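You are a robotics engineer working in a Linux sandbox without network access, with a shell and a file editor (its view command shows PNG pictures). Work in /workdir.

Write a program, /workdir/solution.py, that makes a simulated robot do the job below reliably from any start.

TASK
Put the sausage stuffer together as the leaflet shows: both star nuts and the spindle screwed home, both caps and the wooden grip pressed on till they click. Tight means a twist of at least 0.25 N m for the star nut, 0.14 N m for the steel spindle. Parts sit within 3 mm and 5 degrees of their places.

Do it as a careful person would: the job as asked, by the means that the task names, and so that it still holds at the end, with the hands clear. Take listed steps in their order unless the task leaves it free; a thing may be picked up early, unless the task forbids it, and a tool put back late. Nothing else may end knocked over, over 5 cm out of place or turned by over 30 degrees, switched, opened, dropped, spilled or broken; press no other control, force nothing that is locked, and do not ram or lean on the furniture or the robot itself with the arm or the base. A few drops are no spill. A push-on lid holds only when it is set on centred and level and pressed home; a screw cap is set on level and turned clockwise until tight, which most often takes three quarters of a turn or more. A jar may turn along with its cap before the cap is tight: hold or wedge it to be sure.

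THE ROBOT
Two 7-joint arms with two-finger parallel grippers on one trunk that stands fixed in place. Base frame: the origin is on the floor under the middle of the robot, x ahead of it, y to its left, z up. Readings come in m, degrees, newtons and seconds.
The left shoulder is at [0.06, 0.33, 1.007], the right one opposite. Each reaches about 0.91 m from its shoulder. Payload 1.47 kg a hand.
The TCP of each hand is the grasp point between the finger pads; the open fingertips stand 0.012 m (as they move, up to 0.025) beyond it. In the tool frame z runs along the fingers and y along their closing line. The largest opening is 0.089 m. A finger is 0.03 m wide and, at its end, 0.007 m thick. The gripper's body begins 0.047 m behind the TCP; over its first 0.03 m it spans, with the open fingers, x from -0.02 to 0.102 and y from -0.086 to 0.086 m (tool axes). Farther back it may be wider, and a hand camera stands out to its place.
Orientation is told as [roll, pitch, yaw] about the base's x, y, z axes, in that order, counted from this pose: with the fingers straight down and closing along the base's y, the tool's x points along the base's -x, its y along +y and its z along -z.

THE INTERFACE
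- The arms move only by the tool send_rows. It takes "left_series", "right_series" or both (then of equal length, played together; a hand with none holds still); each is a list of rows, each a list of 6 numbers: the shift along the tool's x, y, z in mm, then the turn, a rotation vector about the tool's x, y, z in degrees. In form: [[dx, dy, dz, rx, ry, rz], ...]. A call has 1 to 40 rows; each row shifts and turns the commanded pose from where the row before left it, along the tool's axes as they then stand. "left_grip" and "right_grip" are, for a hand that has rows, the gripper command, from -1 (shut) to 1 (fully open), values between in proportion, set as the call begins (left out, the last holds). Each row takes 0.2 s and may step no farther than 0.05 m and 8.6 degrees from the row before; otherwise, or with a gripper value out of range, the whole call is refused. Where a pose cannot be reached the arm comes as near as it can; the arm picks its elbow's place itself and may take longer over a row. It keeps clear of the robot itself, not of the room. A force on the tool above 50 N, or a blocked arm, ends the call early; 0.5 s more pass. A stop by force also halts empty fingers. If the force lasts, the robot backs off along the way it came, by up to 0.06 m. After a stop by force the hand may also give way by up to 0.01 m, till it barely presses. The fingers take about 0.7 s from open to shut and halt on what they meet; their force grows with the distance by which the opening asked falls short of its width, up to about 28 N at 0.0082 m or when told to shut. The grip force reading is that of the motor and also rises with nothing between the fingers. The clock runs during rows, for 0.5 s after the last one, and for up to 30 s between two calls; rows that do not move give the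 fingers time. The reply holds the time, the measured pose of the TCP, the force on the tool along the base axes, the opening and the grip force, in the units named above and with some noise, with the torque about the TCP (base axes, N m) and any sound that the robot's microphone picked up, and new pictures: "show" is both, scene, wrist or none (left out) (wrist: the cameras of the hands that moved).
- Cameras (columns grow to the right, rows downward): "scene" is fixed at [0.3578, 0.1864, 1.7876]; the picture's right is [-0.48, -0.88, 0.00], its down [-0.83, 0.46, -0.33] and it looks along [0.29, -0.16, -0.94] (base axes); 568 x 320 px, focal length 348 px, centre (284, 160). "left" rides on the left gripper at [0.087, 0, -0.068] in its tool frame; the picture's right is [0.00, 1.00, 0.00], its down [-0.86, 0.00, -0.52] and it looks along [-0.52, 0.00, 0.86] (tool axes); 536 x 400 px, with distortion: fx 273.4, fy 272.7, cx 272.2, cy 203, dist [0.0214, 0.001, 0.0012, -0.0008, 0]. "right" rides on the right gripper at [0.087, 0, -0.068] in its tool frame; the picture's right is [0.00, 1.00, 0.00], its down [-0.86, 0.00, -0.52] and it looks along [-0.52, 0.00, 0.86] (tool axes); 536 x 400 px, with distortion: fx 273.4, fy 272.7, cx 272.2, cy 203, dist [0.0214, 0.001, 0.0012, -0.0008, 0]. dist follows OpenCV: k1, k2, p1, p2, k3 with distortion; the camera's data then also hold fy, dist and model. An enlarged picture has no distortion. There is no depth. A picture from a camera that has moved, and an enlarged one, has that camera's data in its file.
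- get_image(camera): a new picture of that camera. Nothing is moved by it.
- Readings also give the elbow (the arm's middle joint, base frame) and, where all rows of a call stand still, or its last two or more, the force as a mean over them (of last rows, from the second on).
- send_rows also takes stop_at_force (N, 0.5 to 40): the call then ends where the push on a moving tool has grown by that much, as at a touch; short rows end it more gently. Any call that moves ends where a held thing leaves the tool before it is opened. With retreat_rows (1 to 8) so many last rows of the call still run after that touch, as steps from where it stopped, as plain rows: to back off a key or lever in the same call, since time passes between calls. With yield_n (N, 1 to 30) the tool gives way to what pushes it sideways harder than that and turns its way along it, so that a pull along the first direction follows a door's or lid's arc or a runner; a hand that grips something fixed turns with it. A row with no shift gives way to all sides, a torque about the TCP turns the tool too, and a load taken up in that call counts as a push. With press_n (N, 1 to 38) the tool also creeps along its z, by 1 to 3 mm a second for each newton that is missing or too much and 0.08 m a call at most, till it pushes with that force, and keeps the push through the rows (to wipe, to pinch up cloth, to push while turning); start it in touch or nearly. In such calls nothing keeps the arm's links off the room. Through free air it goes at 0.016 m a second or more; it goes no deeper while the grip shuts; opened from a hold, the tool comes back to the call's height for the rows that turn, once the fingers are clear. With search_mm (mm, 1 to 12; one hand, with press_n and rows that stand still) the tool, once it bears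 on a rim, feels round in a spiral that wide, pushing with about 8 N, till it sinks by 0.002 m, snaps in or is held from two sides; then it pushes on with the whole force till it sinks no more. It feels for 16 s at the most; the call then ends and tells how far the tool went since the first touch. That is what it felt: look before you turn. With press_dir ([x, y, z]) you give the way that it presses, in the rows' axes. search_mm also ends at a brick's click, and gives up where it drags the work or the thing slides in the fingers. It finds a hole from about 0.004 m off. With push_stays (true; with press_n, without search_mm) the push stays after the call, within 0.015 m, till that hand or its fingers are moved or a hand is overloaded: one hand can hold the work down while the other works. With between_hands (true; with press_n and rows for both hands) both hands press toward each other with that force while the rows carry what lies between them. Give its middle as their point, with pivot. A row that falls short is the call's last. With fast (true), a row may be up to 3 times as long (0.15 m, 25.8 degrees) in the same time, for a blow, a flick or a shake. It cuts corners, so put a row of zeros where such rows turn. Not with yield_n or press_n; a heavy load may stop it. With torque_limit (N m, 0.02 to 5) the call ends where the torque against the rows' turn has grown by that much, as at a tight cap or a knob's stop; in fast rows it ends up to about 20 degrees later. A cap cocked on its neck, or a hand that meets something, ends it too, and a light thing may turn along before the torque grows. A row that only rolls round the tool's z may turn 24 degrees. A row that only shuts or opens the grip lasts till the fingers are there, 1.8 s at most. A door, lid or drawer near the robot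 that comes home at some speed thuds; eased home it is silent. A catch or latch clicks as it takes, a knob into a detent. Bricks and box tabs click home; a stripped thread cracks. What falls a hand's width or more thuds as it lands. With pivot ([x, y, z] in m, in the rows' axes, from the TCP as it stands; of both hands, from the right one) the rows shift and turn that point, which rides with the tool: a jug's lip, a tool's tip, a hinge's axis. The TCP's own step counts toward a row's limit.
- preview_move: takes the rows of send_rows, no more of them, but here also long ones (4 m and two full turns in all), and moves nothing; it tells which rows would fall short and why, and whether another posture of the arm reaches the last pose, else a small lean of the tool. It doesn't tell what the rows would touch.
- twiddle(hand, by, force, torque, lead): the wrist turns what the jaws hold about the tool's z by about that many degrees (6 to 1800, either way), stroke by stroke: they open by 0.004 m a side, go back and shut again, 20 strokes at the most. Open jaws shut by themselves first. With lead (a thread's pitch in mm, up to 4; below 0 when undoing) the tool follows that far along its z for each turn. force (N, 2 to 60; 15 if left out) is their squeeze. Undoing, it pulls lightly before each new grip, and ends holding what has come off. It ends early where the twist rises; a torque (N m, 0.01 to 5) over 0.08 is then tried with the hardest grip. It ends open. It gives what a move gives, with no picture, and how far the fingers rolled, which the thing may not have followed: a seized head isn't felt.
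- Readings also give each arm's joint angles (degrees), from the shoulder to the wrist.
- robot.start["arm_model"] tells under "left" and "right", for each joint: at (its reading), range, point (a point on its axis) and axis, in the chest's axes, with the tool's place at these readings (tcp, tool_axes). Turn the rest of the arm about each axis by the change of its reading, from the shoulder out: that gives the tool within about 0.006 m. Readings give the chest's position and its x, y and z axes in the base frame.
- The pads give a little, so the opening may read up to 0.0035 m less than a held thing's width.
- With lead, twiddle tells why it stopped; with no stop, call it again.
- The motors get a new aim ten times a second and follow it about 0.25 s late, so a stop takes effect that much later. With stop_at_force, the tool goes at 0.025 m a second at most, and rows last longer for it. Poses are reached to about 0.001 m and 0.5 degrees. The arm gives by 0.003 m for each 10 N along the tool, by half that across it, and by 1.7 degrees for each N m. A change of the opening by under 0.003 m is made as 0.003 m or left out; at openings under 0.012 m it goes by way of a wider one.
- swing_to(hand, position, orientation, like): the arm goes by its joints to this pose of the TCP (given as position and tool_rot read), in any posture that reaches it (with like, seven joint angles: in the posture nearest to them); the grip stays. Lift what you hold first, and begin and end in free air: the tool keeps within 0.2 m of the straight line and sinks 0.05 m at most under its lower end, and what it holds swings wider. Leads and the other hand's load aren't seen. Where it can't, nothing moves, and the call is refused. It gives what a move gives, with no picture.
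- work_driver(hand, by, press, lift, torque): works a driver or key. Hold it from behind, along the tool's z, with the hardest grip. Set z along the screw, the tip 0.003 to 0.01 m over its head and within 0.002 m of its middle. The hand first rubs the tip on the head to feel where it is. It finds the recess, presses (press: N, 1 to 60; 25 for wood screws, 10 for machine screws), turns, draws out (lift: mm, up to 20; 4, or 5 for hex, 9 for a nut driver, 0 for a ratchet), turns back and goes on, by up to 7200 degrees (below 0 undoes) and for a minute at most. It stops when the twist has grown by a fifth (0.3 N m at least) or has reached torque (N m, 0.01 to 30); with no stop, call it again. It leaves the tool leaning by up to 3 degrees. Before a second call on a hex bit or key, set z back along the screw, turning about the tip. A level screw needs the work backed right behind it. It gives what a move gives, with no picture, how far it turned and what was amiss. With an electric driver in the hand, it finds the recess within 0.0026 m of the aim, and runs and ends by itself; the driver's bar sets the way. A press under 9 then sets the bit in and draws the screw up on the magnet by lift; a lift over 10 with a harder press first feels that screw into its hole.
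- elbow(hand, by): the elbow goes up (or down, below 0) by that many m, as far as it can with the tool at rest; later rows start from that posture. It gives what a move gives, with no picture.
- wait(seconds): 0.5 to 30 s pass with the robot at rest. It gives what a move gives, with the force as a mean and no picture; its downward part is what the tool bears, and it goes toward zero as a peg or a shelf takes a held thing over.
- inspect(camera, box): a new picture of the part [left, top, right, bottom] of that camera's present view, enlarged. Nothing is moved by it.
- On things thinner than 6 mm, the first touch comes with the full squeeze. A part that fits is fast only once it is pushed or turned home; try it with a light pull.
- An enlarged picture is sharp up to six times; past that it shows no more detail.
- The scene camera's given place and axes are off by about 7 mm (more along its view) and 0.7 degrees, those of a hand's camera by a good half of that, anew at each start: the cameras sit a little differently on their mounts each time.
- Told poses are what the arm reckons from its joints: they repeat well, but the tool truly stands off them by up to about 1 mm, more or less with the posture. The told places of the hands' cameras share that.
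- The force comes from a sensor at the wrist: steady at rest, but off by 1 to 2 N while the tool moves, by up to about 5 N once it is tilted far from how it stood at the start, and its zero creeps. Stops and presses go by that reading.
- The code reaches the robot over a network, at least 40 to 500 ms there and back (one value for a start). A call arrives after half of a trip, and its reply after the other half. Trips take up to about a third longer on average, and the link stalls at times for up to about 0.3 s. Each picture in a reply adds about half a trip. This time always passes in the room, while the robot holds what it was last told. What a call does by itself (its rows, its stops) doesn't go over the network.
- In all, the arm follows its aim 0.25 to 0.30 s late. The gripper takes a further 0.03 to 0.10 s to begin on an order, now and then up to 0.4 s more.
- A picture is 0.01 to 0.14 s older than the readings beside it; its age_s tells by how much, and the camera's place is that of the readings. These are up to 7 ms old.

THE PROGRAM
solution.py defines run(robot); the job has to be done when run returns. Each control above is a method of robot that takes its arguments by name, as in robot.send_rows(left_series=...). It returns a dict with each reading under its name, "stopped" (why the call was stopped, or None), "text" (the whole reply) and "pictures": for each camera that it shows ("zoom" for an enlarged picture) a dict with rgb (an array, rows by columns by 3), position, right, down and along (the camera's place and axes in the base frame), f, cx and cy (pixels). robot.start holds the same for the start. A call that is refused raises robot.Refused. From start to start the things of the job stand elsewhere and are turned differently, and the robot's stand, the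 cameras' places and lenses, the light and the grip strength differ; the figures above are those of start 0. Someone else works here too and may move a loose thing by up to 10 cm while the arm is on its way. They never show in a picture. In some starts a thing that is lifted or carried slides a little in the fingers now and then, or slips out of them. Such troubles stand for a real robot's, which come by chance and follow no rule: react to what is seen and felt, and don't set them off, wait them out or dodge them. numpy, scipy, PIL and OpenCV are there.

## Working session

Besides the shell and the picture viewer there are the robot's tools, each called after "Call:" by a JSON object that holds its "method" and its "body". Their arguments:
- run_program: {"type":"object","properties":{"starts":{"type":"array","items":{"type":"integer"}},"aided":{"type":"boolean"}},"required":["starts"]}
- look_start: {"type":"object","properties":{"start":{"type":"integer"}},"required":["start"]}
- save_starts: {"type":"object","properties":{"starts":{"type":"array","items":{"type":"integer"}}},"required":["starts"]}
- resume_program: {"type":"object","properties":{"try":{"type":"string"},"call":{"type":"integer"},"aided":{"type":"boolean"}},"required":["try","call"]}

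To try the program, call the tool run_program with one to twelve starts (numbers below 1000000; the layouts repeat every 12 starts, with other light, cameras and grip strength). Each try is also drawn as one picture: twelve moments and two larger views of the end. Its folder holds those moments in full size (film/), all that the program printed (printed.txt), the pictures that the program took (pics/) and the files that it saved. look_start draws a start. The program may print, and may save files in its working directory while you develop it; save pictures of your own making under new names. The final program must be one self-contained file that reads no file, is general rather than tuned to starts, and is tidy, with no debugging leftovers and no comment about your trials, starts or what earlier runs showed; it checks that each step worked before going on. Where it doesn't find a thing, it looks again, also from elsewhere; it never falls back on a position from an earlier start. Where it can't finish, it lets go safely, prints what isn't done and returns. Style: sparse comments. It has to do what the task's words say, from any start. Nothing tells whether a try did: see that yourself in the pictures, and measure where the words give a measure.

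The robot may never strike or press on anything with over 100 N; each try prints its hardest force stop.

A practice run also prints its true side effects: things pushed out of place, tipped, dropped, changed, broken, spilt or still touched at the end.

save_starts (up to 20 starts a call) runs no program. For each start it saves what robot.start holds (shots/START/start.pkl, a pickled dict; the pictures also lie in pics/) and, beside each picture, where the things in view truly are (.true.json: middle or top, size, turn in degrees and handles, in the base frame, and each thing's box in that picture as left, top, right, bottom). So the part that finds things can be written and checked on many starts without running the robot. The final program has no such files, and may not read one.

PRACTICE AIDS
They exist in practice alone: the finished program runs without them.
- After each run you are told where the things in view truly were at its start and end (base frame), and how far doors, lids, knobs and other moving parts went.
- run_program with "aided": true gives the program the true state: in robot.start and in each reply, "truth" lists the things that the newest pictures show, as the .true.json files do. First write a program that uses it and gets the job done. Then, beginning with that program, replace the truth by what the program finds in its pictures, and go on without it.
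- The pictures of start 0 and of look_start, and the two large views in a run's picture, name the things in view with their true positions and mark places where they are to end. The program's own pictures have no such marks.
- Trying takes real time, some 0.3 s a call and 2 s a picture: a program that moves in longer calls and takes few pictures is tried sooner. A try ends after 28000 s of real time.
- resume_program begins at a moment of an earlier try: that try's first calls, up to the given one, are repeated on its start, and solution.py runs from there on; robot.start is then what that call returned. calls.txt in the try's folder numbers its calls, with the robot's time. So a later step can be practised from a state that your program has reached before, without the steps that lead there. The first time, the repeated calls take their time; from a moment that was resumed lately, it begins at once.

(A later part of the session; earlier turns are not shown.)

```bash
cd /workdir && cat src/d_vision.py src/e_arm.py
```

```text
# ---------------------------------------------------------------- pictures

# Middle and spread of log(red / green), log(blue / green) and log(brightness), with the table's wood as the reference.
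TABLE_TONE = np.array([153, 128, 89], np.float32)
TONES = {"green": ((-0.34, -0.19, 4.5), (0.13, 0.10, 0.5)), "pink": ((0.38, -0.11, 4.95), (0.12, 0.08, 0.4)),
         "white": ((0.02, -0.08, 5.32), (0.07, 0.10, 0.25)), "black": ((0.0, -0.01, 3.9), (0.10, 0.12, 0.75)),
         "yellow": ((0.24, -1.5, 5.1), (0.14, 0.80, 0.6)), "red": ((1.05, -0.14, 4.9), (0.50, 0.20, 0.7)),
         "wood": ((0.33, -0.58, 4.9), (0.11, 0.20, 0.5)), "steel": ((0.0, -0.04, 5.0), (0.09, 0.12, 0.7)),
         "blue": ((-0.24, 0.17, 4.85), (0.12, 0.12, 0.5))}


def camera_of(picture):
    return frame(picture["along"], picture["down"], picture["position"])


def thinned(items, most):
    return items if len(items) <= most else items[(spread(most) * len(items)).astype(int)]


def slopes_of(rgb):
    soft = cv2.GaussianBlur(rgb.astype(np.float32), (0, 0), 0.9)
    light = cv2.blur(soft.mean(2), (21, 21))[..., None] + 30
    return [cv2.Sobel(soft, -1, dx, 1 - dx, scale=1 / 8) / light for dx in (1, 0)]


class View:
    """A picture with its camera, and the (shape, pose) pairs that always stand in its way."""

    def __init__(self, picture, camera, screens=()):
        self.rgb, self.f = picture["rgb"], picture["f"]
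        self.centre = np.array([picture["cx"], picture["cy"]]) - 0.5
        self.camera, self.screens = camera, list(screens)
        self.size = np.array(self.rgb.shape[1::-1])
        self.slopes = slopes_of(self.rgb)
        self.maps = self.tones = None

    @property
    def eye(self):
        return self.camera[:3, 3]

    def pixels(self, points):
        p = (points - self.eye) @ self.camera[:3, :3]
        return self.centre + self.f * p[..., :2] / np.maximum(p[..., 2:], MM)

    def ground(self, pixels, height):
        rays = np.c_[(pixels - self.centre) / self.f, np.ones(len(pixels))] @ self.camera[:3, :3].T
        return self.eye + rays * (height - self.eye[2]) / np.minimum(rays[:, 2:], -0.05)

    def lookup(self, image, points):
        uv = np.clip(self.pixels(points) + 0.5, 0, self.size - 1).astype(int)
        return image[uv[..., 1], uv[..., 0]]

    def likeness(self, colour):
        """A picture of how well each pixel matches the colour, from 0 to 1."""
        if self.tones is None:
            soft = cv2.GaussianBlur(self.rgb.astype(np.float32), (0, 0), 0.8) + 4
            red, green, blue = soft.transpose(2, 0, 1)
            wood = soft[(red > 1.45 * blue) & (green > 1.15 * blue) & (red > 80)]
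            soft *= TABLE_TONE / np.median(wood, 0) if len(wood) > 500 else 1
            self.tones = np.log(np.dstack([red / green, blue / green, soft.max(2)]))
        middle, scatter = np.array(TONES[colour], np.float32)
        away = (self.tones - middle) / scatter
        return 1 / (1 + np.square(dot(away * away, away * away)))

    def shows(self, points, screens=()):
        uv = self.pixels(points)
        seen = ((uv > 4) & (uv < self.size - 5)).all(1)
        for shape, T in [*screens, *self.screens]:
            if seen.any():
                back = inv(T)
                seen[seen] = ~shape.hides(apply(back, points[seen]), apply(back, self.eye))
        return seen

    def edges(self, group, screens=(), most=400):
        """Points and tangents of the edges that this view shows of a group of (shape, pose) pairs."""
        found = []
        for shape, T in group:
            rows = shape.edges[shape.outline(apply(inv(T), self.eye))] @ T[:3, :3].T
            rows[:, 0] += T[:3, 3]
            uv = self.pixels(rows[:, 0])
            found.append(thinned(rows[((uv > 0) & (uv < self.size)).all(1)], most))
        points, tangents, first, second = np.concatenate(found).transpose(1, 0, 2)
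        seen = self.shows(points + 0.3 * MM * unit(first + second), [*group, *screens])
        seen &= norm(np.cross(unit(points - self.eye), tangents)) > 0.2
        return points[seen], tangents[seen]

    def trace(self, points, tangents, reach):
        """For each model edge point: its side direction, the picture edge's offset along it, and that edge's weight."""
        side = unit(np.cross(points - self.eye, tangents))
        uv = self.pixels(points)
        along = unit(self.pixels(points + 1e-4 * tangents) - uv)
        normal = along[:, ::-1] * [1, -1]
        scale = dot(self.pixels(points + 1e-4 * side) - uv, normal) / 1e-4 + 1e-9
        span = int(np.clip(np.ceil(reach * np.median(np.abs(scale))), 2, 60)) + 1
        paces = np.arange(-span, span + 1)
        grid = uv[:, None] + normal[:, None] * paces[:, None]
        gx, gy = (sum(cv2.remap(slope, (grid + k * along[:, None]).astype(np.float32), None, cv2.INTER_LINEAR)
                      for k in (-2, 0, 2)) / 3 for slope in self.slopes)
        strength, skew = (norm(gx * d[:, :1, None] + gy * d[:, 1:, None]) for d in (normal, along))
        left, mid, right = strength[:, :-2], strength[:, 1:-1], strength[:, 2:]
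        clear = np.maximum(mid - 2 * skew[:, 1:-1] - 0.006, 0)
        weight = clear / (clear + 0.02) * ((mid > left) & (mid >= right))
        best = np.arange(len(uv)), np.argmax(weight * np.exp(-1.5 * (paces[1:-1] / span) ** 2), 1)
        peak = 0.5 * (left[best] - right[best]) / np.minimum(left[best] - 2 * mid[best] + right[best], -1e-9)
        return side, (paces[1:-1][best[1]] + np.clip(peak, -1, 1)) / scale, weight[best]

    def response(self, points, tangents, offsets):
        """For each offset: the summed strength of like-running picture edges near the shifted points."""
        if self.maps is None:
            size = self.size * min(1.0, np.median(norm(points - self.eye)) / (self.f * 0.5 * MM))
            gx, gy = slopes_of(cv2.resize(self.rgb, size.astype(int), interpolation=cv2.INTER_AREA))
            maps = []
            for c, s, _ in level(np.arange(12) * 15.0).tolist():
                clear = np.maximum(norm(gy * c - gx * s) - 1.5 * norm(gx * c + gy * s) - 0.006, 0)
                maps.append(cv2.GaussianBlur(cv2.dilate(255 * clear / (clear + 0.03), None), (0, 0), 1.0))
            self.maps = np.array(maps).astype(np.uint8)
        size = np.array(self.maps.shape[:0:-1])
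        runs = np.round(heading(self.pixels(points + 1e-4 * tangents) - self.pixels(points)) / 15).astype(int) % 12
        uv = np.clip((self.pixels(points + offsets[:, None]) + 0.5) * (size / self.size), 0, size - 1).astype(int)
        return self.maps[runs, uv[..., 1], uv[..., 0]].sum(1) / 255


def scan(group, offsets, views, screens=()):
    """The score and motion of the offset at which a group's edges meet most picture edges."""
    total, count = np.zeros(len(offsets)), 15
    for view in views:
        points, tangents = view.edges(group, screens, 150)
        if len(points):
            total += view.response(points, tangents, offsets)
            count += len(points)
    return total.max() / count, shift(offsets[total.argmax()])


def leeway(millimetres, degrees, axes=np.eye(4)):
    """How firmly a fit is held to its first guess: the standard deviations along and about the given axes."""
    both = np.kron(np.eye(2), axes[:3, :3])
    return both @ np.diag(np.r_[np.multiply(millimetres, MM), np.radians(degrees)] ** -2.0) @ both.T


def refine(group, views, firmness, screens=(), reaches=(3, 3, 2, 2, 1.2, 1.2, 0.7, 0.7), sway=0.002):
    """Fits a rigid group of (shape, pose) pairs to the picture edges. Gives its edges' support and its motion.

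    Each view as a whole may be off by the share sway of its distance."""
    about = apply(group[0][1], group[0][0].middle)
    state, support, found = np.zeros(6), 0.0, []
    for i, reach in enumerate(np.multiply(reaches, MM)):
        motion = nudged(np.eye(4), state, about)
        if i % 2 == 0:
            moved, back = [(shape, motion @ T) for shape, T in group], inv(motion)
            found = [(view, *view.edges(moved, screens)) for view in views]
        H, g, hits, count = firmness.copy(), -firmness @ state, 0.0, 5
        for view, points, tangents in found:
            if len(points):
                points = apply(motion @ back, points)
                side, offset, weight = view.trace(points, tangents, reach)
                distance = np.median(norm(points - view.eye))
                weight = weight / (1 + (offset / max(reach / 2, 2 * distance / view.f)) ** 2) ** 2
                hits, count = hits + weight.sum(), count + len(points)
                J = np.c_[side, np.cross(points - about - state[:3], side), offset]
                N = J.T @ (J * weight[:, None]) / (0.3 * MM + distance / view.f) ** 2
                N -= N[:, :3] @ np.linalg.solve(N[:3, :3] + np.eye(3) / (sway * distance) ** 2, N[:3])
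                H, g = H + N[:6, :6], g + N[:6, 6]
        state += np.linalg.solve(H, g)
        support = hits / count
    return support, nudged(np.eye(4), state, about)


# ---------------------------------------------------------------- arms

UPPER, FORE, WRIST = mm(52.5, 0, 293), mm(-77.5, 0, 342.5), mm(-76, 0, 246.8)
LIMITS = np.radians([[-175, -116, -175, -3, -175, -95, -175], [175, 118, 175, 181, 175, 178, 175]])
STRETCH = 0.643
OPEN = 88.8 * MM
PICTURE = np.array([536, 400])
MOUNT = frame([-0.5175, 0, 0.8557], [-0.8557, 0, -0.5175], mm(86.54, 0, -67.7))
DOWN = np.diag([-1.0, 1.0, -1.0])


def steps(poses, length=0.04, degrees=8.0):
    path = []
    for A, B in zip(poses, poses[1:]):
        distance, rotation = gap(A, B)
        count = int(np.ceil(max(distance / length, rotation / degrees, 1e-9)))
        path += [between(A, B, (i + 1) / count) for i in range(count)]
    return path


class Linkage:
    """Kinematics of one arm; joint angles in radians, all counted the right-handed way."""

    def __init__(self, shoulder):
        self.shoulder = shoulder

    def forward(self, q):
        R, p = np.eye(3), self.shoulder
        points, axes = [], []
        for j, (c, s) in enumerate(zip(np.cos(q), np.sin(q))):
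            points.append(p)
            axes.append(R[:, 2 - j % 2])
            R = R @ ([[c, 0, s], [0, 1, 0], [-s, 0, c]] if j % 2 else [[c, -s, 0], [s, c, 0], [0, 0, 1]])
            p = p + R @ {2: UPPER, 3: FORE, 5: WRIST}.get(j, np.zeros(3))
        return pose(R * [-1, -1, 1], p), np.array(points), np.array(axes)

    def follow(self, q, path):
        """The postures that the arm takes along a path, or None where it would fall short."""
        postures = []
        for T in path:
            for _ in range(15):
                now, points, axes = self.forward(q)
                error = np.r_[T[:3, 3] - now[:3, 3], 0.2 * rotvec(T[:3, :3] @ now[:3, :3].T)]
                if norm(error) < 0.3 * MM:
                    break
                J = np.c_[np.cross(axes, now[:3, 3] - points), 0.2 * axes]
                q = q + J @ np.linalg.solve(J.T @ J + 5e-5 * np.eye(6), error)
            if norm(error) > MM or (q < LIMITS[0] + 0.08).any() or (q > LIMITS[1] - 0.08).any():
                return None
            postures.append(q)
        return postures

    def strain(self, q4, q5, q6, q7, elbow, wrist):
        reach = wrist - self.shoulder
        sideways = unit(np.cross(Z, reach)) * np.sign(self.shoulder[1])
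        raised = unit(Z - unit(reach) * unit(reach)[..., 2:])
        swivel = np.arctan2(dot(elbow - self.shoulder, sideways), dot(elbow - self.shoulder, raised))
        by_trunk = np.clip((0.30 - norm(reach[..., :2])) / 0.03, 0, 3) * np.clip((0.08 - reach[..., 2]) / 0.04, 0, 3)
        return (((swivel - 0.03) / 0.9) ** 2 + (q5 / 2.0) ** 4 + (q7 / 2.6) ** 8 + np.exp(-(q6 / 0.25) ** 2)
                + (q6 < 0) * (0.7 + (q6 / 1.2) ** 4) + (q6 / 2.5) ** 8 + (q4 / 2.8) ** 16 + by_trunk
                + np.exp((norm(reach) - STRETCH) / 0.006))

    def solve(self, poses):
        """For each pose: the least strain (infinite out of reach), its posture, and points along its forearm."""
        poses = np.reshape(poses, (-1, 4, 4))
        rolls = np.radians(np.arange(-160, 161, 10))
        outward = np.einsum("nij,kj->nki", poses[:, :3, :3], level(-np.degrees(rolls)))
        wrists = (poses[:, :3, 3] - WRIST[2] * poses[:, :3, 2])[:, None] + WRIST[0] * outward
        lengths = norm(wrists - self.shoulder)
        n, k = np.nonzero((lengths < STRETCH) & (lengths > 0.2))
        a, b, length = norm(UPPER), norm(FORE), lengths[n, k]
        line = (wrists[n, k] - self.shoulder) / length[:, None]
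        fore = np.arccos((length ** 2 + b * b - a * a) / (2 * length * b)) - np.arctan(FORE[0] / FORE[2])
        upper = np.arccos((length ** 2 + a * a - b * b) / (2 * length * a)) + np.arctan(UPPER[0] / UPPER[2])
        A, B = dot(poses[n, :3, 2], line), dot(outward[n, k], line)
        solvable = np.tile(np.flatnonzero(np.hypot(A, B) > np.abs(np.cos(fore))), 2)
        n, k, line, fore, upper, A, B = (v[solvable] for v in (n, k, line, fore, upper, A, B))
        z, u = poses[n, :3, 2], outward[n, k]
        q6 = np.arctan2(B, A) + np.repeat([-1, 1], len(n) // 2) * np.arccos(np.cos(fore) / np.hypot(A, B))
        forearm = np.cos(q6)[:, None] * z + np.sin(q6)[:, None] * u
        hinge, knuckle = unit(np.cross(line, forearm)), np.cross(u, z)
        q5 = np.arctan2(dot(knuckle, np.cross(forearm, hinge)), dot(knuckle, hinge))
        arm = np.cos(upper)[:, None] * line - np.sin(upper)[:, None] * np.cross(hinge, line)
        elbow = self.shoulder + UPPER[2] * arm + UPPER[0] * np.cross(hinge, arm)
        strain = self.strain(fore + upper, q5, q6, rolls[k], elbow, wrists[n, k])
        order = np.argsort(strain)
        best = order[np.unique(n[order], return_index=True)[1]]
        best = best[strain[best] < 7]
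        arm, hinge = arm[best], hinge[best]
        pivot = unit(np.cross(Z, arm))
        pivot *= np.sign(dot(pivot, hinge))[:, None]
        costs, postures = np.full(len(poses), np.inf), np.zeros((len(poses), 7))
        costs[n[best]] = strain[best]
        postures[n[best]] = np.c_[np.arctan2(-pivot[:, 0], pivot[:, 1]), np.arctan2(dot(arm, np.cross(pivot, Z)), arm[:, 2]),
                                  np.arctan2(dot(hinge, np.cross(arm, pivot)), dot(hinge, pivot)),
                                  (fore + upper)[best], q5[best], q6[best], rolls[k[best]]]
        forearms = np.tile(self.shoulder + Z, (len(poses), 6, 1))
        forearms[n[best]] = wrists[n[best], k[best], None] - forearm[best, None] * np.linspace(0, 0.3, 6)[:, None]
        return costs, postures, forearms

    def drawn_in(self, T):
        """The pose, moved toward the shoulder as far as the reach demands."""
        outward = level(np.arange(-150, 151, 10)) @ T[:3, :3].T
        for _ in range(40):
            reach = T[:3, 3] - WRIST[2] * T[:3, 2] - self.shoulder
            if norm(reach + WRIST[0] * outward).min() < STRETCH - 0.006:
                break
            T = shift(-0.004 * unit(reach * [1, 1, 0])) @ T
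        return T


class Arm(Linkage):
    def __init__(self, robot, side):
        sign = 1 if side == "left" else -1
        super().__init__(np.array(robot.start["chest position"]) + [0.06, 0.33 * sign, 0])
        self.robot, self.side = robot, side
        self.signs = np.array([-sign, 1, -sign, 1, -sign, 1, -1])
        self.rest = frame(-Z, level(20 * sign - 90), self.shoulder + 0.34 * level(20 * sign) + 0.1 * Z)
        self.mount = MOUNT
        self.held = self.hold = None
        self.sounds = set()
        self.read(robot.start)
        self.aim = self.tool

    def read(self, reply):
        rotation = Rotation.from_euler("xyz", reply[self.side + "_tool_rot"], degrees=True)
        self.tool = pose(rotation.as_matrix() @ DOWN, reply[self.side + "_position"])
        self.q = np.radians(reply[self.side + "_joint angles"]) * self.signs
        self.force, self.torque = np.array(reply[self.side + "_force"]), np.array(reply[self.side + "_torque"])
        self.width, self.squeeze = reply[self.side + "_gripper_width"], reply[self.side + "_grasp_force"]
        self.sounds.add(str(reply.get("heard")))
        return reply

    def heard(self, *words):
        return any(word in sound for word in words for sound in self.sounds)

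    def call(self, control, **arguments):
        reply = self.read(getattr(self.robot, control)(hand=self.side, **arguments))
        self.aim = self.tool
        return reply

    def run(self, path, opening=None, **options):
        """Sends a path of poses as rows. Gives the reason for a stop, if there was one."""
        if opening is not None:
            options[self.side + "_grip"] = float(np.clip(2 * opening / OPEN - 1, -1, 1))
        for i in range(0, len(path), 40):
            poses = np.array([self.aim, *path[i:i + 40]])
            moves = inv(poses[:-1]) @ poses[1:]
            rows = np.c_[moves[:, :3, 3] / MM, np.degrees(rotvec(moves))].round(4).tolist()
            reply = self.read(self.robot.send_rows(**{self.side + "_series": rows}, **options))
            self.aim = poses[-1]
            if "on the row's line" in reply["text"]:
                self.aim = min(steps(poses, 0.2 * MM, 0.3), key=lambda T: np.dot(gap(T, self.tool), [1, MM]))
            elif reply["stopped"] or "is now the measured one" in reply["text"]:
                self.aim = self.tool
            lost = "press_n" in options or "yield_n" in options or np.greater(gap(self.aim, self.tool), (12 * MM, 4)).any()
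            self.aim = between(self.aim, self.tool, 1.0 if lost else 0.25 * (norm(self.force) < 2))
            if reply["stopped"]:
                return reply["stopped"]
        return None

    def move(self, *poses, length=0.04, degrees=8.0, **options):
        return self.run(steps([self.aim, *poses], length, degrees), **options)

    def glide(self, *poses, **options):
        stopped = self.move(*poses, **options)
        if stopped:
            raise Trouble(f"the {self.side} arm was stopped: {stopped}")

    def jaws(self, opening):
        self.run([self.aim], opening)

    def settle(self):
        self.read(self.robot.wait(seconds=0.5))

    def swing(self, T):
        """Goes by the joints into the easiest posture for a pose high in free air, in stages if need be."""
        goal = self.solve(T)[1][0]
        for count in (1, 2, 4):
            first, start = self.q, self.aim
            try:
                for share in (np.arange(count) + 1) / count:
                    q = first + (goal - first) * share
                    stage = pose(self.forward(q)[0][:3, :3], between(start, T, share)[:3, 3])
                    angles = Rotation.from_matrix(stage[:3, :3] @ DOWN).as_euler("xyz", degrees=True)
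                    if self.call("swing_to", position=stage[:3, 3].tolist(), orientation=angles.tolist(),
                                 like=np.degrees(q * self.signs).tolist())["stopped"]:
                        return False
                return True
            except self.robot.Refused:
                continue
        return False

    def snap(self, box):
        return self.robot.inspect(camera=self.side, box=[float(v) for v in box])["pictures"]["zoom"]

    def view_of(self, picture, position):
        tool = pose((camera_of(picture) @ inv(MOUNT))[:3, :3], position)
        screens = [(finger_shape(round(self.width / MM / 0.4) * 0.4), tool)]
        if self.held:
            screens.append((self.held.shape, tool @ self.hold))
        return View(picture, tool @ self.mount, screens)

    def look(self, points, margin=12 * MM):
        """An enlarged view of the points, or None if they are out of sight."""
        p = apply(inv(self.tool @ self.mount), points)
        p = p[p[:, 2] > 0.03]
        uv = PICTURE / 2 + [4, 3] + 273 * p[:, :2] / p[:, 2:]
        within = ((uv > 5) & (uv < PICTURE - 5)).all(1)
        if not within.any():
            return None
        uv, pad = uv[within], 273 * margin / p[within, 2:]
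        low, high = (uv - pad).min(0), (uv + pad).max(0)
        half = PICTURE / 2 * np.clip(((high - low) / PICTURE).max(), 1 / 6, 0.97)
        middle = np.clip((low + high) / 2, half, PICTURE - half)
        return self.view_of(self.snap([*(middle - half), *(middle + half)]), self.tool[:3, 3])

    def panorama(self):
        """The whole picture at twice the resolution, pieced together from four enlargements, and the tool's place."""
        size = 2 * PICTURE - 40
        whole = {"f": 546.0, "cx": size[0] / 2 + 8, "cy": size[1] / 2 + 6}
        canvas = np.zeros((*size[::-1], 3), np.float32)
        filled = np.zeros(size[::-1], bool)
        for corner in np.array([(0, 0), (1, 0), (0, 1), (1, 1)]) * PICTURE * 0.48:
            tile = self.snap([*corner, *(corner + PICTURE * 0.52)])
            k = whole["f"] / tile["f"]
            warp = np.c_[k * np.eye(2), [whole[c] - 0.5 - k * (tile[c] - 0.5) for c in ("cx", "cy")]]
            piece = cv2.warpAffine(tile["rgb"].astype(np.float32), warp, size, borderMode=cv2.BORDER_REPLICATE) + 1
            covers = cv2.warpAffine(np.ones(tile["rgb"].shape[:2]), warp, size) > 0.99
            if (covers & filled).any():
                piece *= canvas[covers & filled].mean(0) / piece[covers & filled].mean(0)
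            canvas[covers] = piece[covers]
            filled |= covers
        return {**tile, **whole, "rgb": np.clip(canvas, 0, 255).astype(np.uint8)}, self.tool[:3, 3]

    def calibrate(self, pictures):
        """Finds how the camera sits on its mount from the outline of the open fingers."""
        views = [View(picture, MOUNT) for picture in pictures]
        across = np.arange(-15, 15.1, 1.5)
        offsets = lattice(across, across, np.arange(-28, 28.1, 2)) @ MOUNT[:3, :3].T * MM
        rough = scan([(FINGER_EDGES, np.eye(4))], offsets, views)[1]
        support, fine = refine([(FINGER_EDGES, rough)], views, leeway([10] * 3, [1] * 3),
                               reaches=(1.5, 1.5, 1, 1, 0.6, 0.6, 0.4, 0.4), sway=1e-5)
        self.mount = inv(fine @ rough) @ MOUNT
```

```bash
cd /workdir && cat src/f_bench.py src/g_plan.py
```

```text
# ---------------------------------------------------------------- the bench

TABLE, BOARD_TOP = 0.720, 0.728
CELL, CORNER, CELLS = 1.5 * MM, np.array([-0.24, -0.66]), np.array([500, 880])
SEARCH_ORDER = "green", "pink", "white", "black", "red", "yellow", "steel", "wood"


def disc(radius):
    span = np.arange(-int(radius), int(radius) + 1)
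    return (np.hypot(span, span[:, None]) <= radius).astype(np.uint8)


def raised(points, height):
    return np.c_[points[:, :2], np.broadcast_to(height, len(points))]


class Bench:
    """What is known of the table: its boards, the parts on it, and a relief of all their heights."""

    def __init__(self, origin, parts):
        self.origin, self.back, self.parts = origin, inv(origin), parts
        self.boards = []
        self.places = apply(origin, raised(CORNER + CELL * lattice(*map(np.arange, CELLS)), 0))
        self.floor = np.full(CELLS, TABLE, np.float32)
        self.fixed, self.bed = self.floor.copy(), self.floor.copy()
        self.barred = np.zeros(CELLS, bool)

    def cells(self, points):
        index = np.clip((apply(self.back, points)[..., :2] - CORNER) / CELL + 0.5, 0, CELLS - 1).astype(int)
        return index[..., 0], index[..., 1]

    def group(self, part, T):
        """The shapes and poses of a part at this pose and of all that is fitted to it."""
        return [(part.shape, T)] + [pair for p in self.parts if p.parent is part for pair in self.group(p, T @ p.place)]

    def others(self, *parts):
        """The shapes and poses of all but these parts and what is fitted to them."""
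        def apart(part):
            return part not in parts and (apart(part.parent) if part.parent else part.place is not None)

        return [(part.shape, part.pose) for part in self.parts if apart(part)]

    def heights(self, things):
        heights = self.fixed.copy()
        for shape, T in things:
            points = apply(T, shape.dense)
            np.maximum.at(heights, self.cells(points), points[:, 2].astype(np.float32))
        return cv2.morphologyEx(heights, cv2.MORPH_CLOSE, None)

    def plan_view(self, views, colour, height, wanted):
        """For each cell of the table: how well the views agree that the colour is there at this height."""
        points = raised(self.places, cv2.dilate(self.floor, np.ones((15, 15))).ravel() + height)[wanted.ravel()]
        likes = np.array([view.lookup(view.likeness(colour), points) for view in views])
        likely = likes.max(0) > 0.2
        seen = np.array([view.shows(points[likely]) for view in views])
        plan = np.zeros(CELLS, np.float32)
        plan.flat[np.flatnonzero(wanted)[likely]] = (likes[:, likely] * seen).sum(0) / np.maximum(seen.sum(0), 1.5)
        return plan

    def guesses(self, part, views, wanted):
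        """Poses at which the part's colour patch, seen from above, matches the views."""
        found = []
        for tilt in part.tilts:
            rest = turn(Y, tilt)
            rest[2, 3] = -apply(rest, part.shape.cloud)[:, 2].min()
            skin = part.shape.skin[(part.shape.colours == part.colour) & (part.shape.skin[:, 1] @ rest[2, :3] > 0.3)]
            top = apply(rest, skin[~part.shape.hides(skin[:, 0] + MM * skin[:, 1], 10 * rest[2, :3]), 0])
            middle = top.mean(0)
            plan = self.plan_view(views, part.colour, middle[2], wanted)
            size = int(norm(top - middle).max() / CELL) + 5
            span = 360 if tilt else part.folds and 360 / part.folds
            for yaw in spread(span / np.clip(150 / size, 3, 15)) * span:
                patch = np.zeros((2 * size + 1, 2 * size + 1), np.float32)
                index = (apply(turn(Z, yaw), top - middle)[:, :2] / CELL + size + 0.5).astype(int)
                patch[index[:, 0], index[:, 1]] = 1
                patch = cv2.morphologyEx(patch, cv2.MORPH_CLOSE, disc(2))
                rim = cv2.dilate(patch, disc(4)) - cv2.dilate(patch, disc(1))
                match = cv2.filter2D(plan, -1, patch / patch.sum() - 0.8 * rim / rim.sum())
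                for _ in range(3 if span else 10):
                    i, j = np.unravel_index(match.argmax(), CELLS)
                    spot = raised(self.places[[match.argmax()]], self.floor[i, j])[0]
                    found.append((match[i, j], pose(self.origin[:3, :3], spot) @ turn(Z, yaw) @ shift(-middle * [1, 1, 0]) @ rest))
                    match[max(i - 8, 0):i + 9, max(j - 8, 0):j + 9] = -1
        best = max(score for score, _ in found)
        return [T for score, T in found if score > max(0.1, best * (0.6 if part.colour != "steel" else 0.35))]

    def settled(self, shape, T):
        """The pose, tipped and lowered till it lies on what is under it."""
        centre, leans = apply(T, shape.centroid), np.radians(lattice(*[np.arange(-15, 15.1, 0.75)] * 2))
        points = apply(T, shape.dense)
        points = thinned(points[points[:, 2] < points[:, 2].min() + 15 * MM], 1500)
        sunk = self.bed[self.cells(points)] - points[:, 2]
        lifts = (sunk - leans @ (points - centre)[:, :2].T).max(1)
        best = np.argmin(lifts + 2 * MM * norm(leans))
        return nudged(T, np.array([0, 0, lifts[best], leans[best, 1], -leans[best, 0], 0]), centre)

    def rested(self, part, T, views, screens):
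        """Fits a part as it would come to lie, unless a free fit is clearly better. Gives support and pose."""
        def fitted(start, firmness):
            support, motion = refine([(part.shape, start)], views, firmness, screens + self.group(part, start)[1:])
            return support, motion @ start

        free_support, free = fitted(T, leeway([5, 5, 4], [6, 6, 10]))
        support, T = 0.0, free
        for _ in range(2):
            tilt = angle(T[:3, 2], Z)
            excess = min(tilt - np.array(part.tilts), key=abs)
            T = turn(np.cross(T[:3, 2], Z) + 1e-9 * X, excess, apply(T, part.shape.middle)) @ T
            support, T = fitted(self.settled(part.shape, T), leeway([5, 5, 0.3], [0.05, 0.05, 10]))
        leaning = angle(free[:3, 2], T[:3, 2]) > 2 or gap(free, T)[1] > 5
        return (free_support, free) if leaning and free_support > 1.12 * support else (support, T)

    def keyed(self, part, T, views, screens):
        """Turns a nearly symmetric part so that its pins lie where the views show them."""
        if not part.key:
            return T
        pins, count = part.key
        turned = [T @ turn(Z, 360 * k / count) for k in range(count)]
        scores = [scan([(pins, P)], np.zeros((1, 3)), views, [(part.shape, P), *screens])[0] for P in turned]
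        return turned[np.argmax(scores)]

    def agreement(self, part, T, views, screens):
        """The share of the part's visible surface that shows its colour."""
        skin = thinned(part.shape.skin[part.shape.colours == part.colour], 600)
        points, normals = apply(T, skin[:, 0] + 0.3 * MM * skin[:, 1]), skin[:, 1] @ T[:3, :3].T
        points = points[normals[:, 2] > (0.3 if part.colour == "steel" else -0.5)]
        likes = np.concatenate([view.lookup(view.likeness(part.colour), points[view.shows(points, [(part.shape, T), *screens])])
                                for view in views])
        return likes.sum() / (len(likes) + 1)

    def seek(self, part, views):
        """The best pose for a part among the cells that nothing known takes up, or None."""
        screens = self.others(part)
        taken = (self.heights(screens) > self.fixed + 2 * MM) | self.barred
        offsets = lattice(*[np.linspace(-1, 1, 9) * (3 * MM + part.shape.radius / 12)] * 2, np.arange(-8, 9, 4) * MM)

        def nearest(T, count=4):
            return sorted(views, key=lambda view: norm(view.eye - T[:3, 3]))[:count]

        trials = [(*scan([(part.shape, T)], offsets, nearest(T, 2)), T) for T in self.guesses(part, views, ~taken)]
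        trials = [(score, motion @ T) for score, motion, T in sorted(trials, key=lambda trial: -trial[0])]
        tried, results = [], [(0.0, None)]
        for _, T in trials:
            if len(tried) < 6 and all(np.greater(gap(T, other), (12 * MM, 20)).any() for other in tried):
                tried.append(T)
                support, T = self.rested(part, T, nearest(T), screens)
                results.append((support * np.sqrt(self.agreement(part, T, nearest(T), screens)), T))
        score, T = max(results, key=lambda result: result[0])
        return self.keyed(part, T, views, screens) if score > 0.15 else None

    def map_boards(self, views):
        for _ in range(2):
            T = self.seek(Part("board", BOARD, "blue", 2), views)
            if T is None:
                raise Trouble("a board was not found")
            self.boards.append(T if T[:3, 0] @ self.origin[:3, 1] < 0 else T @ turn(Z, 180))
            on_it = (np.abs(apply(inv(T), raised(self.places, TABLE))[:, :2]) < BOARD.cloud.max(0)[:2]).all(1)
            self.floor.flat[on_it] = self.fixed.flat[on_it] = BOARD_TOP
            self.barred.flat[on_it] = True
        self.boards.sort(key=lambda T: T[:3, 3] @ self.origin[:3, 1])
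        self.bed = self.heights([(CRADLE, self.boards[1])])
        self.fixed = self.heights(zip((PEGS, CRADLE), self.boards))

    def map_leaflet(self, views):
        """Enters the standing leaflet as a ramp that rises behind the near edge of its white face."""
        flat = apply(self.back, self.places)[:, :2]
        behind = ((flat[:, 0] > 0.12) & (np.abs(flat[:, 1]) < 0.45)).reshape(CELLS)
        white = cv2.morphologyEx(np.uint8(self.plan_view(views, "white", 0, behind) > 0.25), cv2.MORPH_CLOSE, disc(5))
        for contour in cv2.findContours(white, cv2.RETR_EXTERNAL, cv2.CHAIN_APPROX_SIMPLE)[0]:
            hull = CORNER + CELL * cv2.approxPolyDP(cv2.convexHull(contour), 3, True)[:, 0, ::-1]
            a, b = max(zip(hull, np.roll(hull, -1, 0)), key=lambda side: side[1][1] - side[0][1])
            if norm(b - a) > 0.11:
                along = unit(b - a)
                depth = (flat - a) @ [along[1], -along[0]] + 5 * MM
                under = (depth > 0) & (np.abs((flat - (a + b) / 2) @ along) < max(0.43 - norm(b - a) / 2, 0.22))
                self.fixed.flat[under] = TABLE + np.minimum(0.02 + 1.4 * depth[under], 0.27)
        self.fixed.flat[(flat[:, 0] < -0.15) & (flat[:, 1] > 0.5)] = TABLE + 0.3
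        self.barred = cv2.dilate(np.uint8((self.fixed > BOARD_TOP + MM) & (self.floor < BOARD_TOP - MM)), disc(8)) > 0

    def update(self, views):
        """Checks the known loose parts against the views and seeks the others. Gives the names of those not found."""
        if not self.boards:
            self.map_boards(views)
        self.map_leaflet(views)
        loose = sorted((part for part in self.parts if not part.parent),
                       key=lambda part: (SEARCH_ORDER.index(part.colour), -len(part.shape.cloud)))
        for part in loose:
            part.place = None
        for part in loose:
            part.place = self.seek(part, views)
        return [part.name for part in loose if part.place is None]


# ---------------------------------------------------------------- planning

Move = namedtuple("Move", "cost arm grasps grasp index", defaults=[np.inf, None, None, None, None])
# Clearance sideways (cells) and upward (mm), and what it costs to go without it.
MARGINS = ((1, 0.7, np.inf), (2, 1.3, 1.5), (4, 1.9, 0.6), (8, 4, 0.3))


class Planner:
    """Chooses grips and paths over the relief of all but the given parts."""

    def __init__(self, bench, *without):
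        self.bench = bench
        self.heights = bench.heights(bench.others(*without))
        self.layers = [cv2.dilate(self.heights, disc(cells)) + above * MM for cells, above, _ in MARGINS]
        self.arm_layer = cv2.dilate(self.heights, np.ones((71, 71))) + 0.06

    def sunk(self, layer, points):
        return (layer[self.bench.cells(points)] - points[..., 2]).max(-1)

    def cost(self, arm, poses, hand, lift=0.0):
        """What each tool pose costs in strain, lean and lack of room; it must also be in reach when lifted."""
        flat = np.reshape(poses, (-1, 4, 4))
        _, first, same = np.unique(flat.reshape(-1, 16).round(4) @ np.sqrt(np.arange(2, 18) + 0.3), True, True)
        flat, costs = flat[first], np.full(len(first), np.inf)
        near = (norm(flat[:, :3, 3] - WRIST[2] * flat[:, :3, 2] - arm.shoulder) < STRETCH - WRIST[0]) & (flat[:, 2, 2] < 0.1)
        for chunk in np.array_split(np.flatnonzero(near), near.sum() // 500 + 1):
            strain, postures, forearms = arm.solve(flat[chunk])
            if lift:
                strain = np.maximum(strain, arm.solve(lifted(flat[chunk], lift))[0])
            good = np.isfinite(strain) & (self.sunk(self.arm_layer, forearms) < 0)
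            chunk, points = chunk[good], apply(flat[chunk[good]], hand)
            cells = self.bench.cells(points)
            costs[chunk] = strain[good] + (angle(flat[chunk, :3, 2], -Z) / 45) ** 1.5 + sum(
                np.where((layer[cells] > points[..., 2]).any(1), margin[2], 0) for layer, margin in zip(self.layers, MARGINS))
        return costs[same].reshape(np.shape(poses)[:-2])

    @staticmethod
    def fits(cloud, grasps, tool):
        """Whether the open hand comes down round these points, and shuts, without meeting them."""
        shut, wide = grasps.width + 1.5, grasps.opening - 2
        for boxes, heights in ((hand_boxes(shut, wide), [0]), (hand_boxes(wide, wide + 4), np.arange(-1.4, 45, 4))):
            points = apply(inv(tool), np.concatenate([cloud - Z * height * MM for height in heights]))
            boxes = boxes + np.array([(-1.2, 1.2), (0, 0), (0, 0)]) * MM
            if any(((points > box[:, 0]) & (points < box[:, 1])).all(1).any() for box in boxes):
                return False
        return True

    def choose(self, arms, part, source, targets, entry, extra=0.0, stroke=0):
        """The cheapest way to bring a part from its pose to one of the targets, and there to turn it by a stroke."""
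        cloud = np.concatenate([apply(T, shape.cloud) for shape, T in self.bench.group(part, source)])
        best = Move()
        for arm, grasps in product(arms, part.grasps):
            hand = hand_points(grasps.width, grasps.opening)
            picks = grasps.costs + self.cost(arm, source @ grasps.poses, hand, 0.04)
            picks += 4 * (source[2, :3] @ grasps.poses[:, :3, 1].T) ** 2
            usable = np.flatnonzero(picks < best.cost)
            if len(usable):
                places = np.max([self.cost(arm, (targets @ turn(Z, -spin))[:, None] @ grasps.poses[usable], hand, entry + 0.015)
                                 for spin in range(0, stroke + 1, 30)], 0)
                totals = places + np.reshape(extra, (-1, 1)) + picks[usable]
                for k in np.argsort(totals.min(0)):
                    if totals[:, k].min() < best.cost and self.fits(cloud, grasps, source @ grasps.poses[usable[k]]):
                        best = Move(totals[:, k].min(), arm, grasps, grasps.poses[usable[k]], totals[:, k].argmin())
        return best

    def free_spots(self, arms, radius):
        """Level, empty places on or between the boards, the handiest first."""
        bench = self.bench
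        uneven = cv2.morphologyEx(self.heights, cv2.MORPH_GRADIENT, None) > 2 * MM
        taken = self.heights > bench.floor + 2 * MM
        even, room = (CELL * cv2.distanceTransform(np.uint8(~mask), cv2.DIST_L2, 5).ravel() for mask in (uneven | taken, taken))
        inside = (np.abs(apply(bench.back, bench.places)[:, :2]) < np.array([0.13, 0.44]) - radius).all(1)
        reach = np.max([norm((bench.places - arm.shoulder)[:, :2]) for arm in arms], 0)
        costs = np.where(inside & (even > radius + 5 * MM), np.abs(reach - 0.56) - 2 * np.minimum(room - radius, 0.05), np.inf)
        while np.isfinite(costs.min()):
            spot = bench.places[costs.argmin()]
            yield spot + Z * bench.floor.flat[costs.argmin()]
            costs[norm(bench.places - spot) < 0.05] = np.inf

    def relay(self, arms, part, onward):
        """The best stopover for a part: its cost, the move there and its pose. `onward` prices the rest of the way."""
        best = np.inf, Move(), None
        for tilt in part.rests:
            rest = turn(Y, tilt)
            points = apply(rest, part.shape.cloud)
            foot = (points.min(0) + points.max(0) * [1, 1, 0]) / [2, 2, 1]
            for spot in islice(self.free_spots(arms, norm((points - foot)[:, :2]).max()), 3):
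                stops = np.array([shift(spot) @ turn(Z, yaw) @ shift(-foot) @ rest for yaw in range(0, 360, 30)])
                kinds = 12 if tilt else 12 // (part.folds or 12)
                rests = np.tile([onward(stop) for stop in stops[:kinds]], 12 // kinds)
                move = self.choose(arms, part, part.pose, stops, 0.02, 2 * rests)
                if move.arm and move.cost - rests[move.index] < best[0]:
                    best = move.cost - rests[move.index], move, stops[move.index]
                if best[0] < 6:
                    return best
        return best

    def route(self, arm, goal, load):
        """A path that the arm can follow to the goal, or to above it, with the load's points in the clear."""
        goal = arm.drawn_in(goal)
        posture = arm.solve(goal)[1][0]
        by_joints = [pose(arm.forward(arm.q + (posture - arm.q) * share)[0][:3, :3], between(arm.aim, goal, share)[:3, 3])
                     for share in np.arange(1, 8) / 8]
        for stages in ([], by_joints):
            path = np.array([arm.aim, *steps([arm.aim, *stages, goal], 0.015, 5)])
            for _ in range(3):
                sunk = np.maximum(self.sunk(self.layers[-1], apply(path, load)) + 8 * MM,
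                                  self.sunk(self.arm_layer, arm.solve(path)[2]))
                need = maximum_filter1d(path[:, 2, 3] + sunk, 3)
                arch = np.minimum(np.maximum.accumulate(need), np.maximum.accumulate(need[::-1])[::-1])
                path[:, 2, 3] = np.maximum(path[:, 2, 3], arch)
                path = np.array([arm.drawn_in(T) for T in path])
            path = steps([arm.aim, *path], 0.02)
            postures = arm.follow(arm.q, path)
            if postures and np.abs(postures[-1] - posture)[3:].max() < 1.2:
                return path
        return None
```

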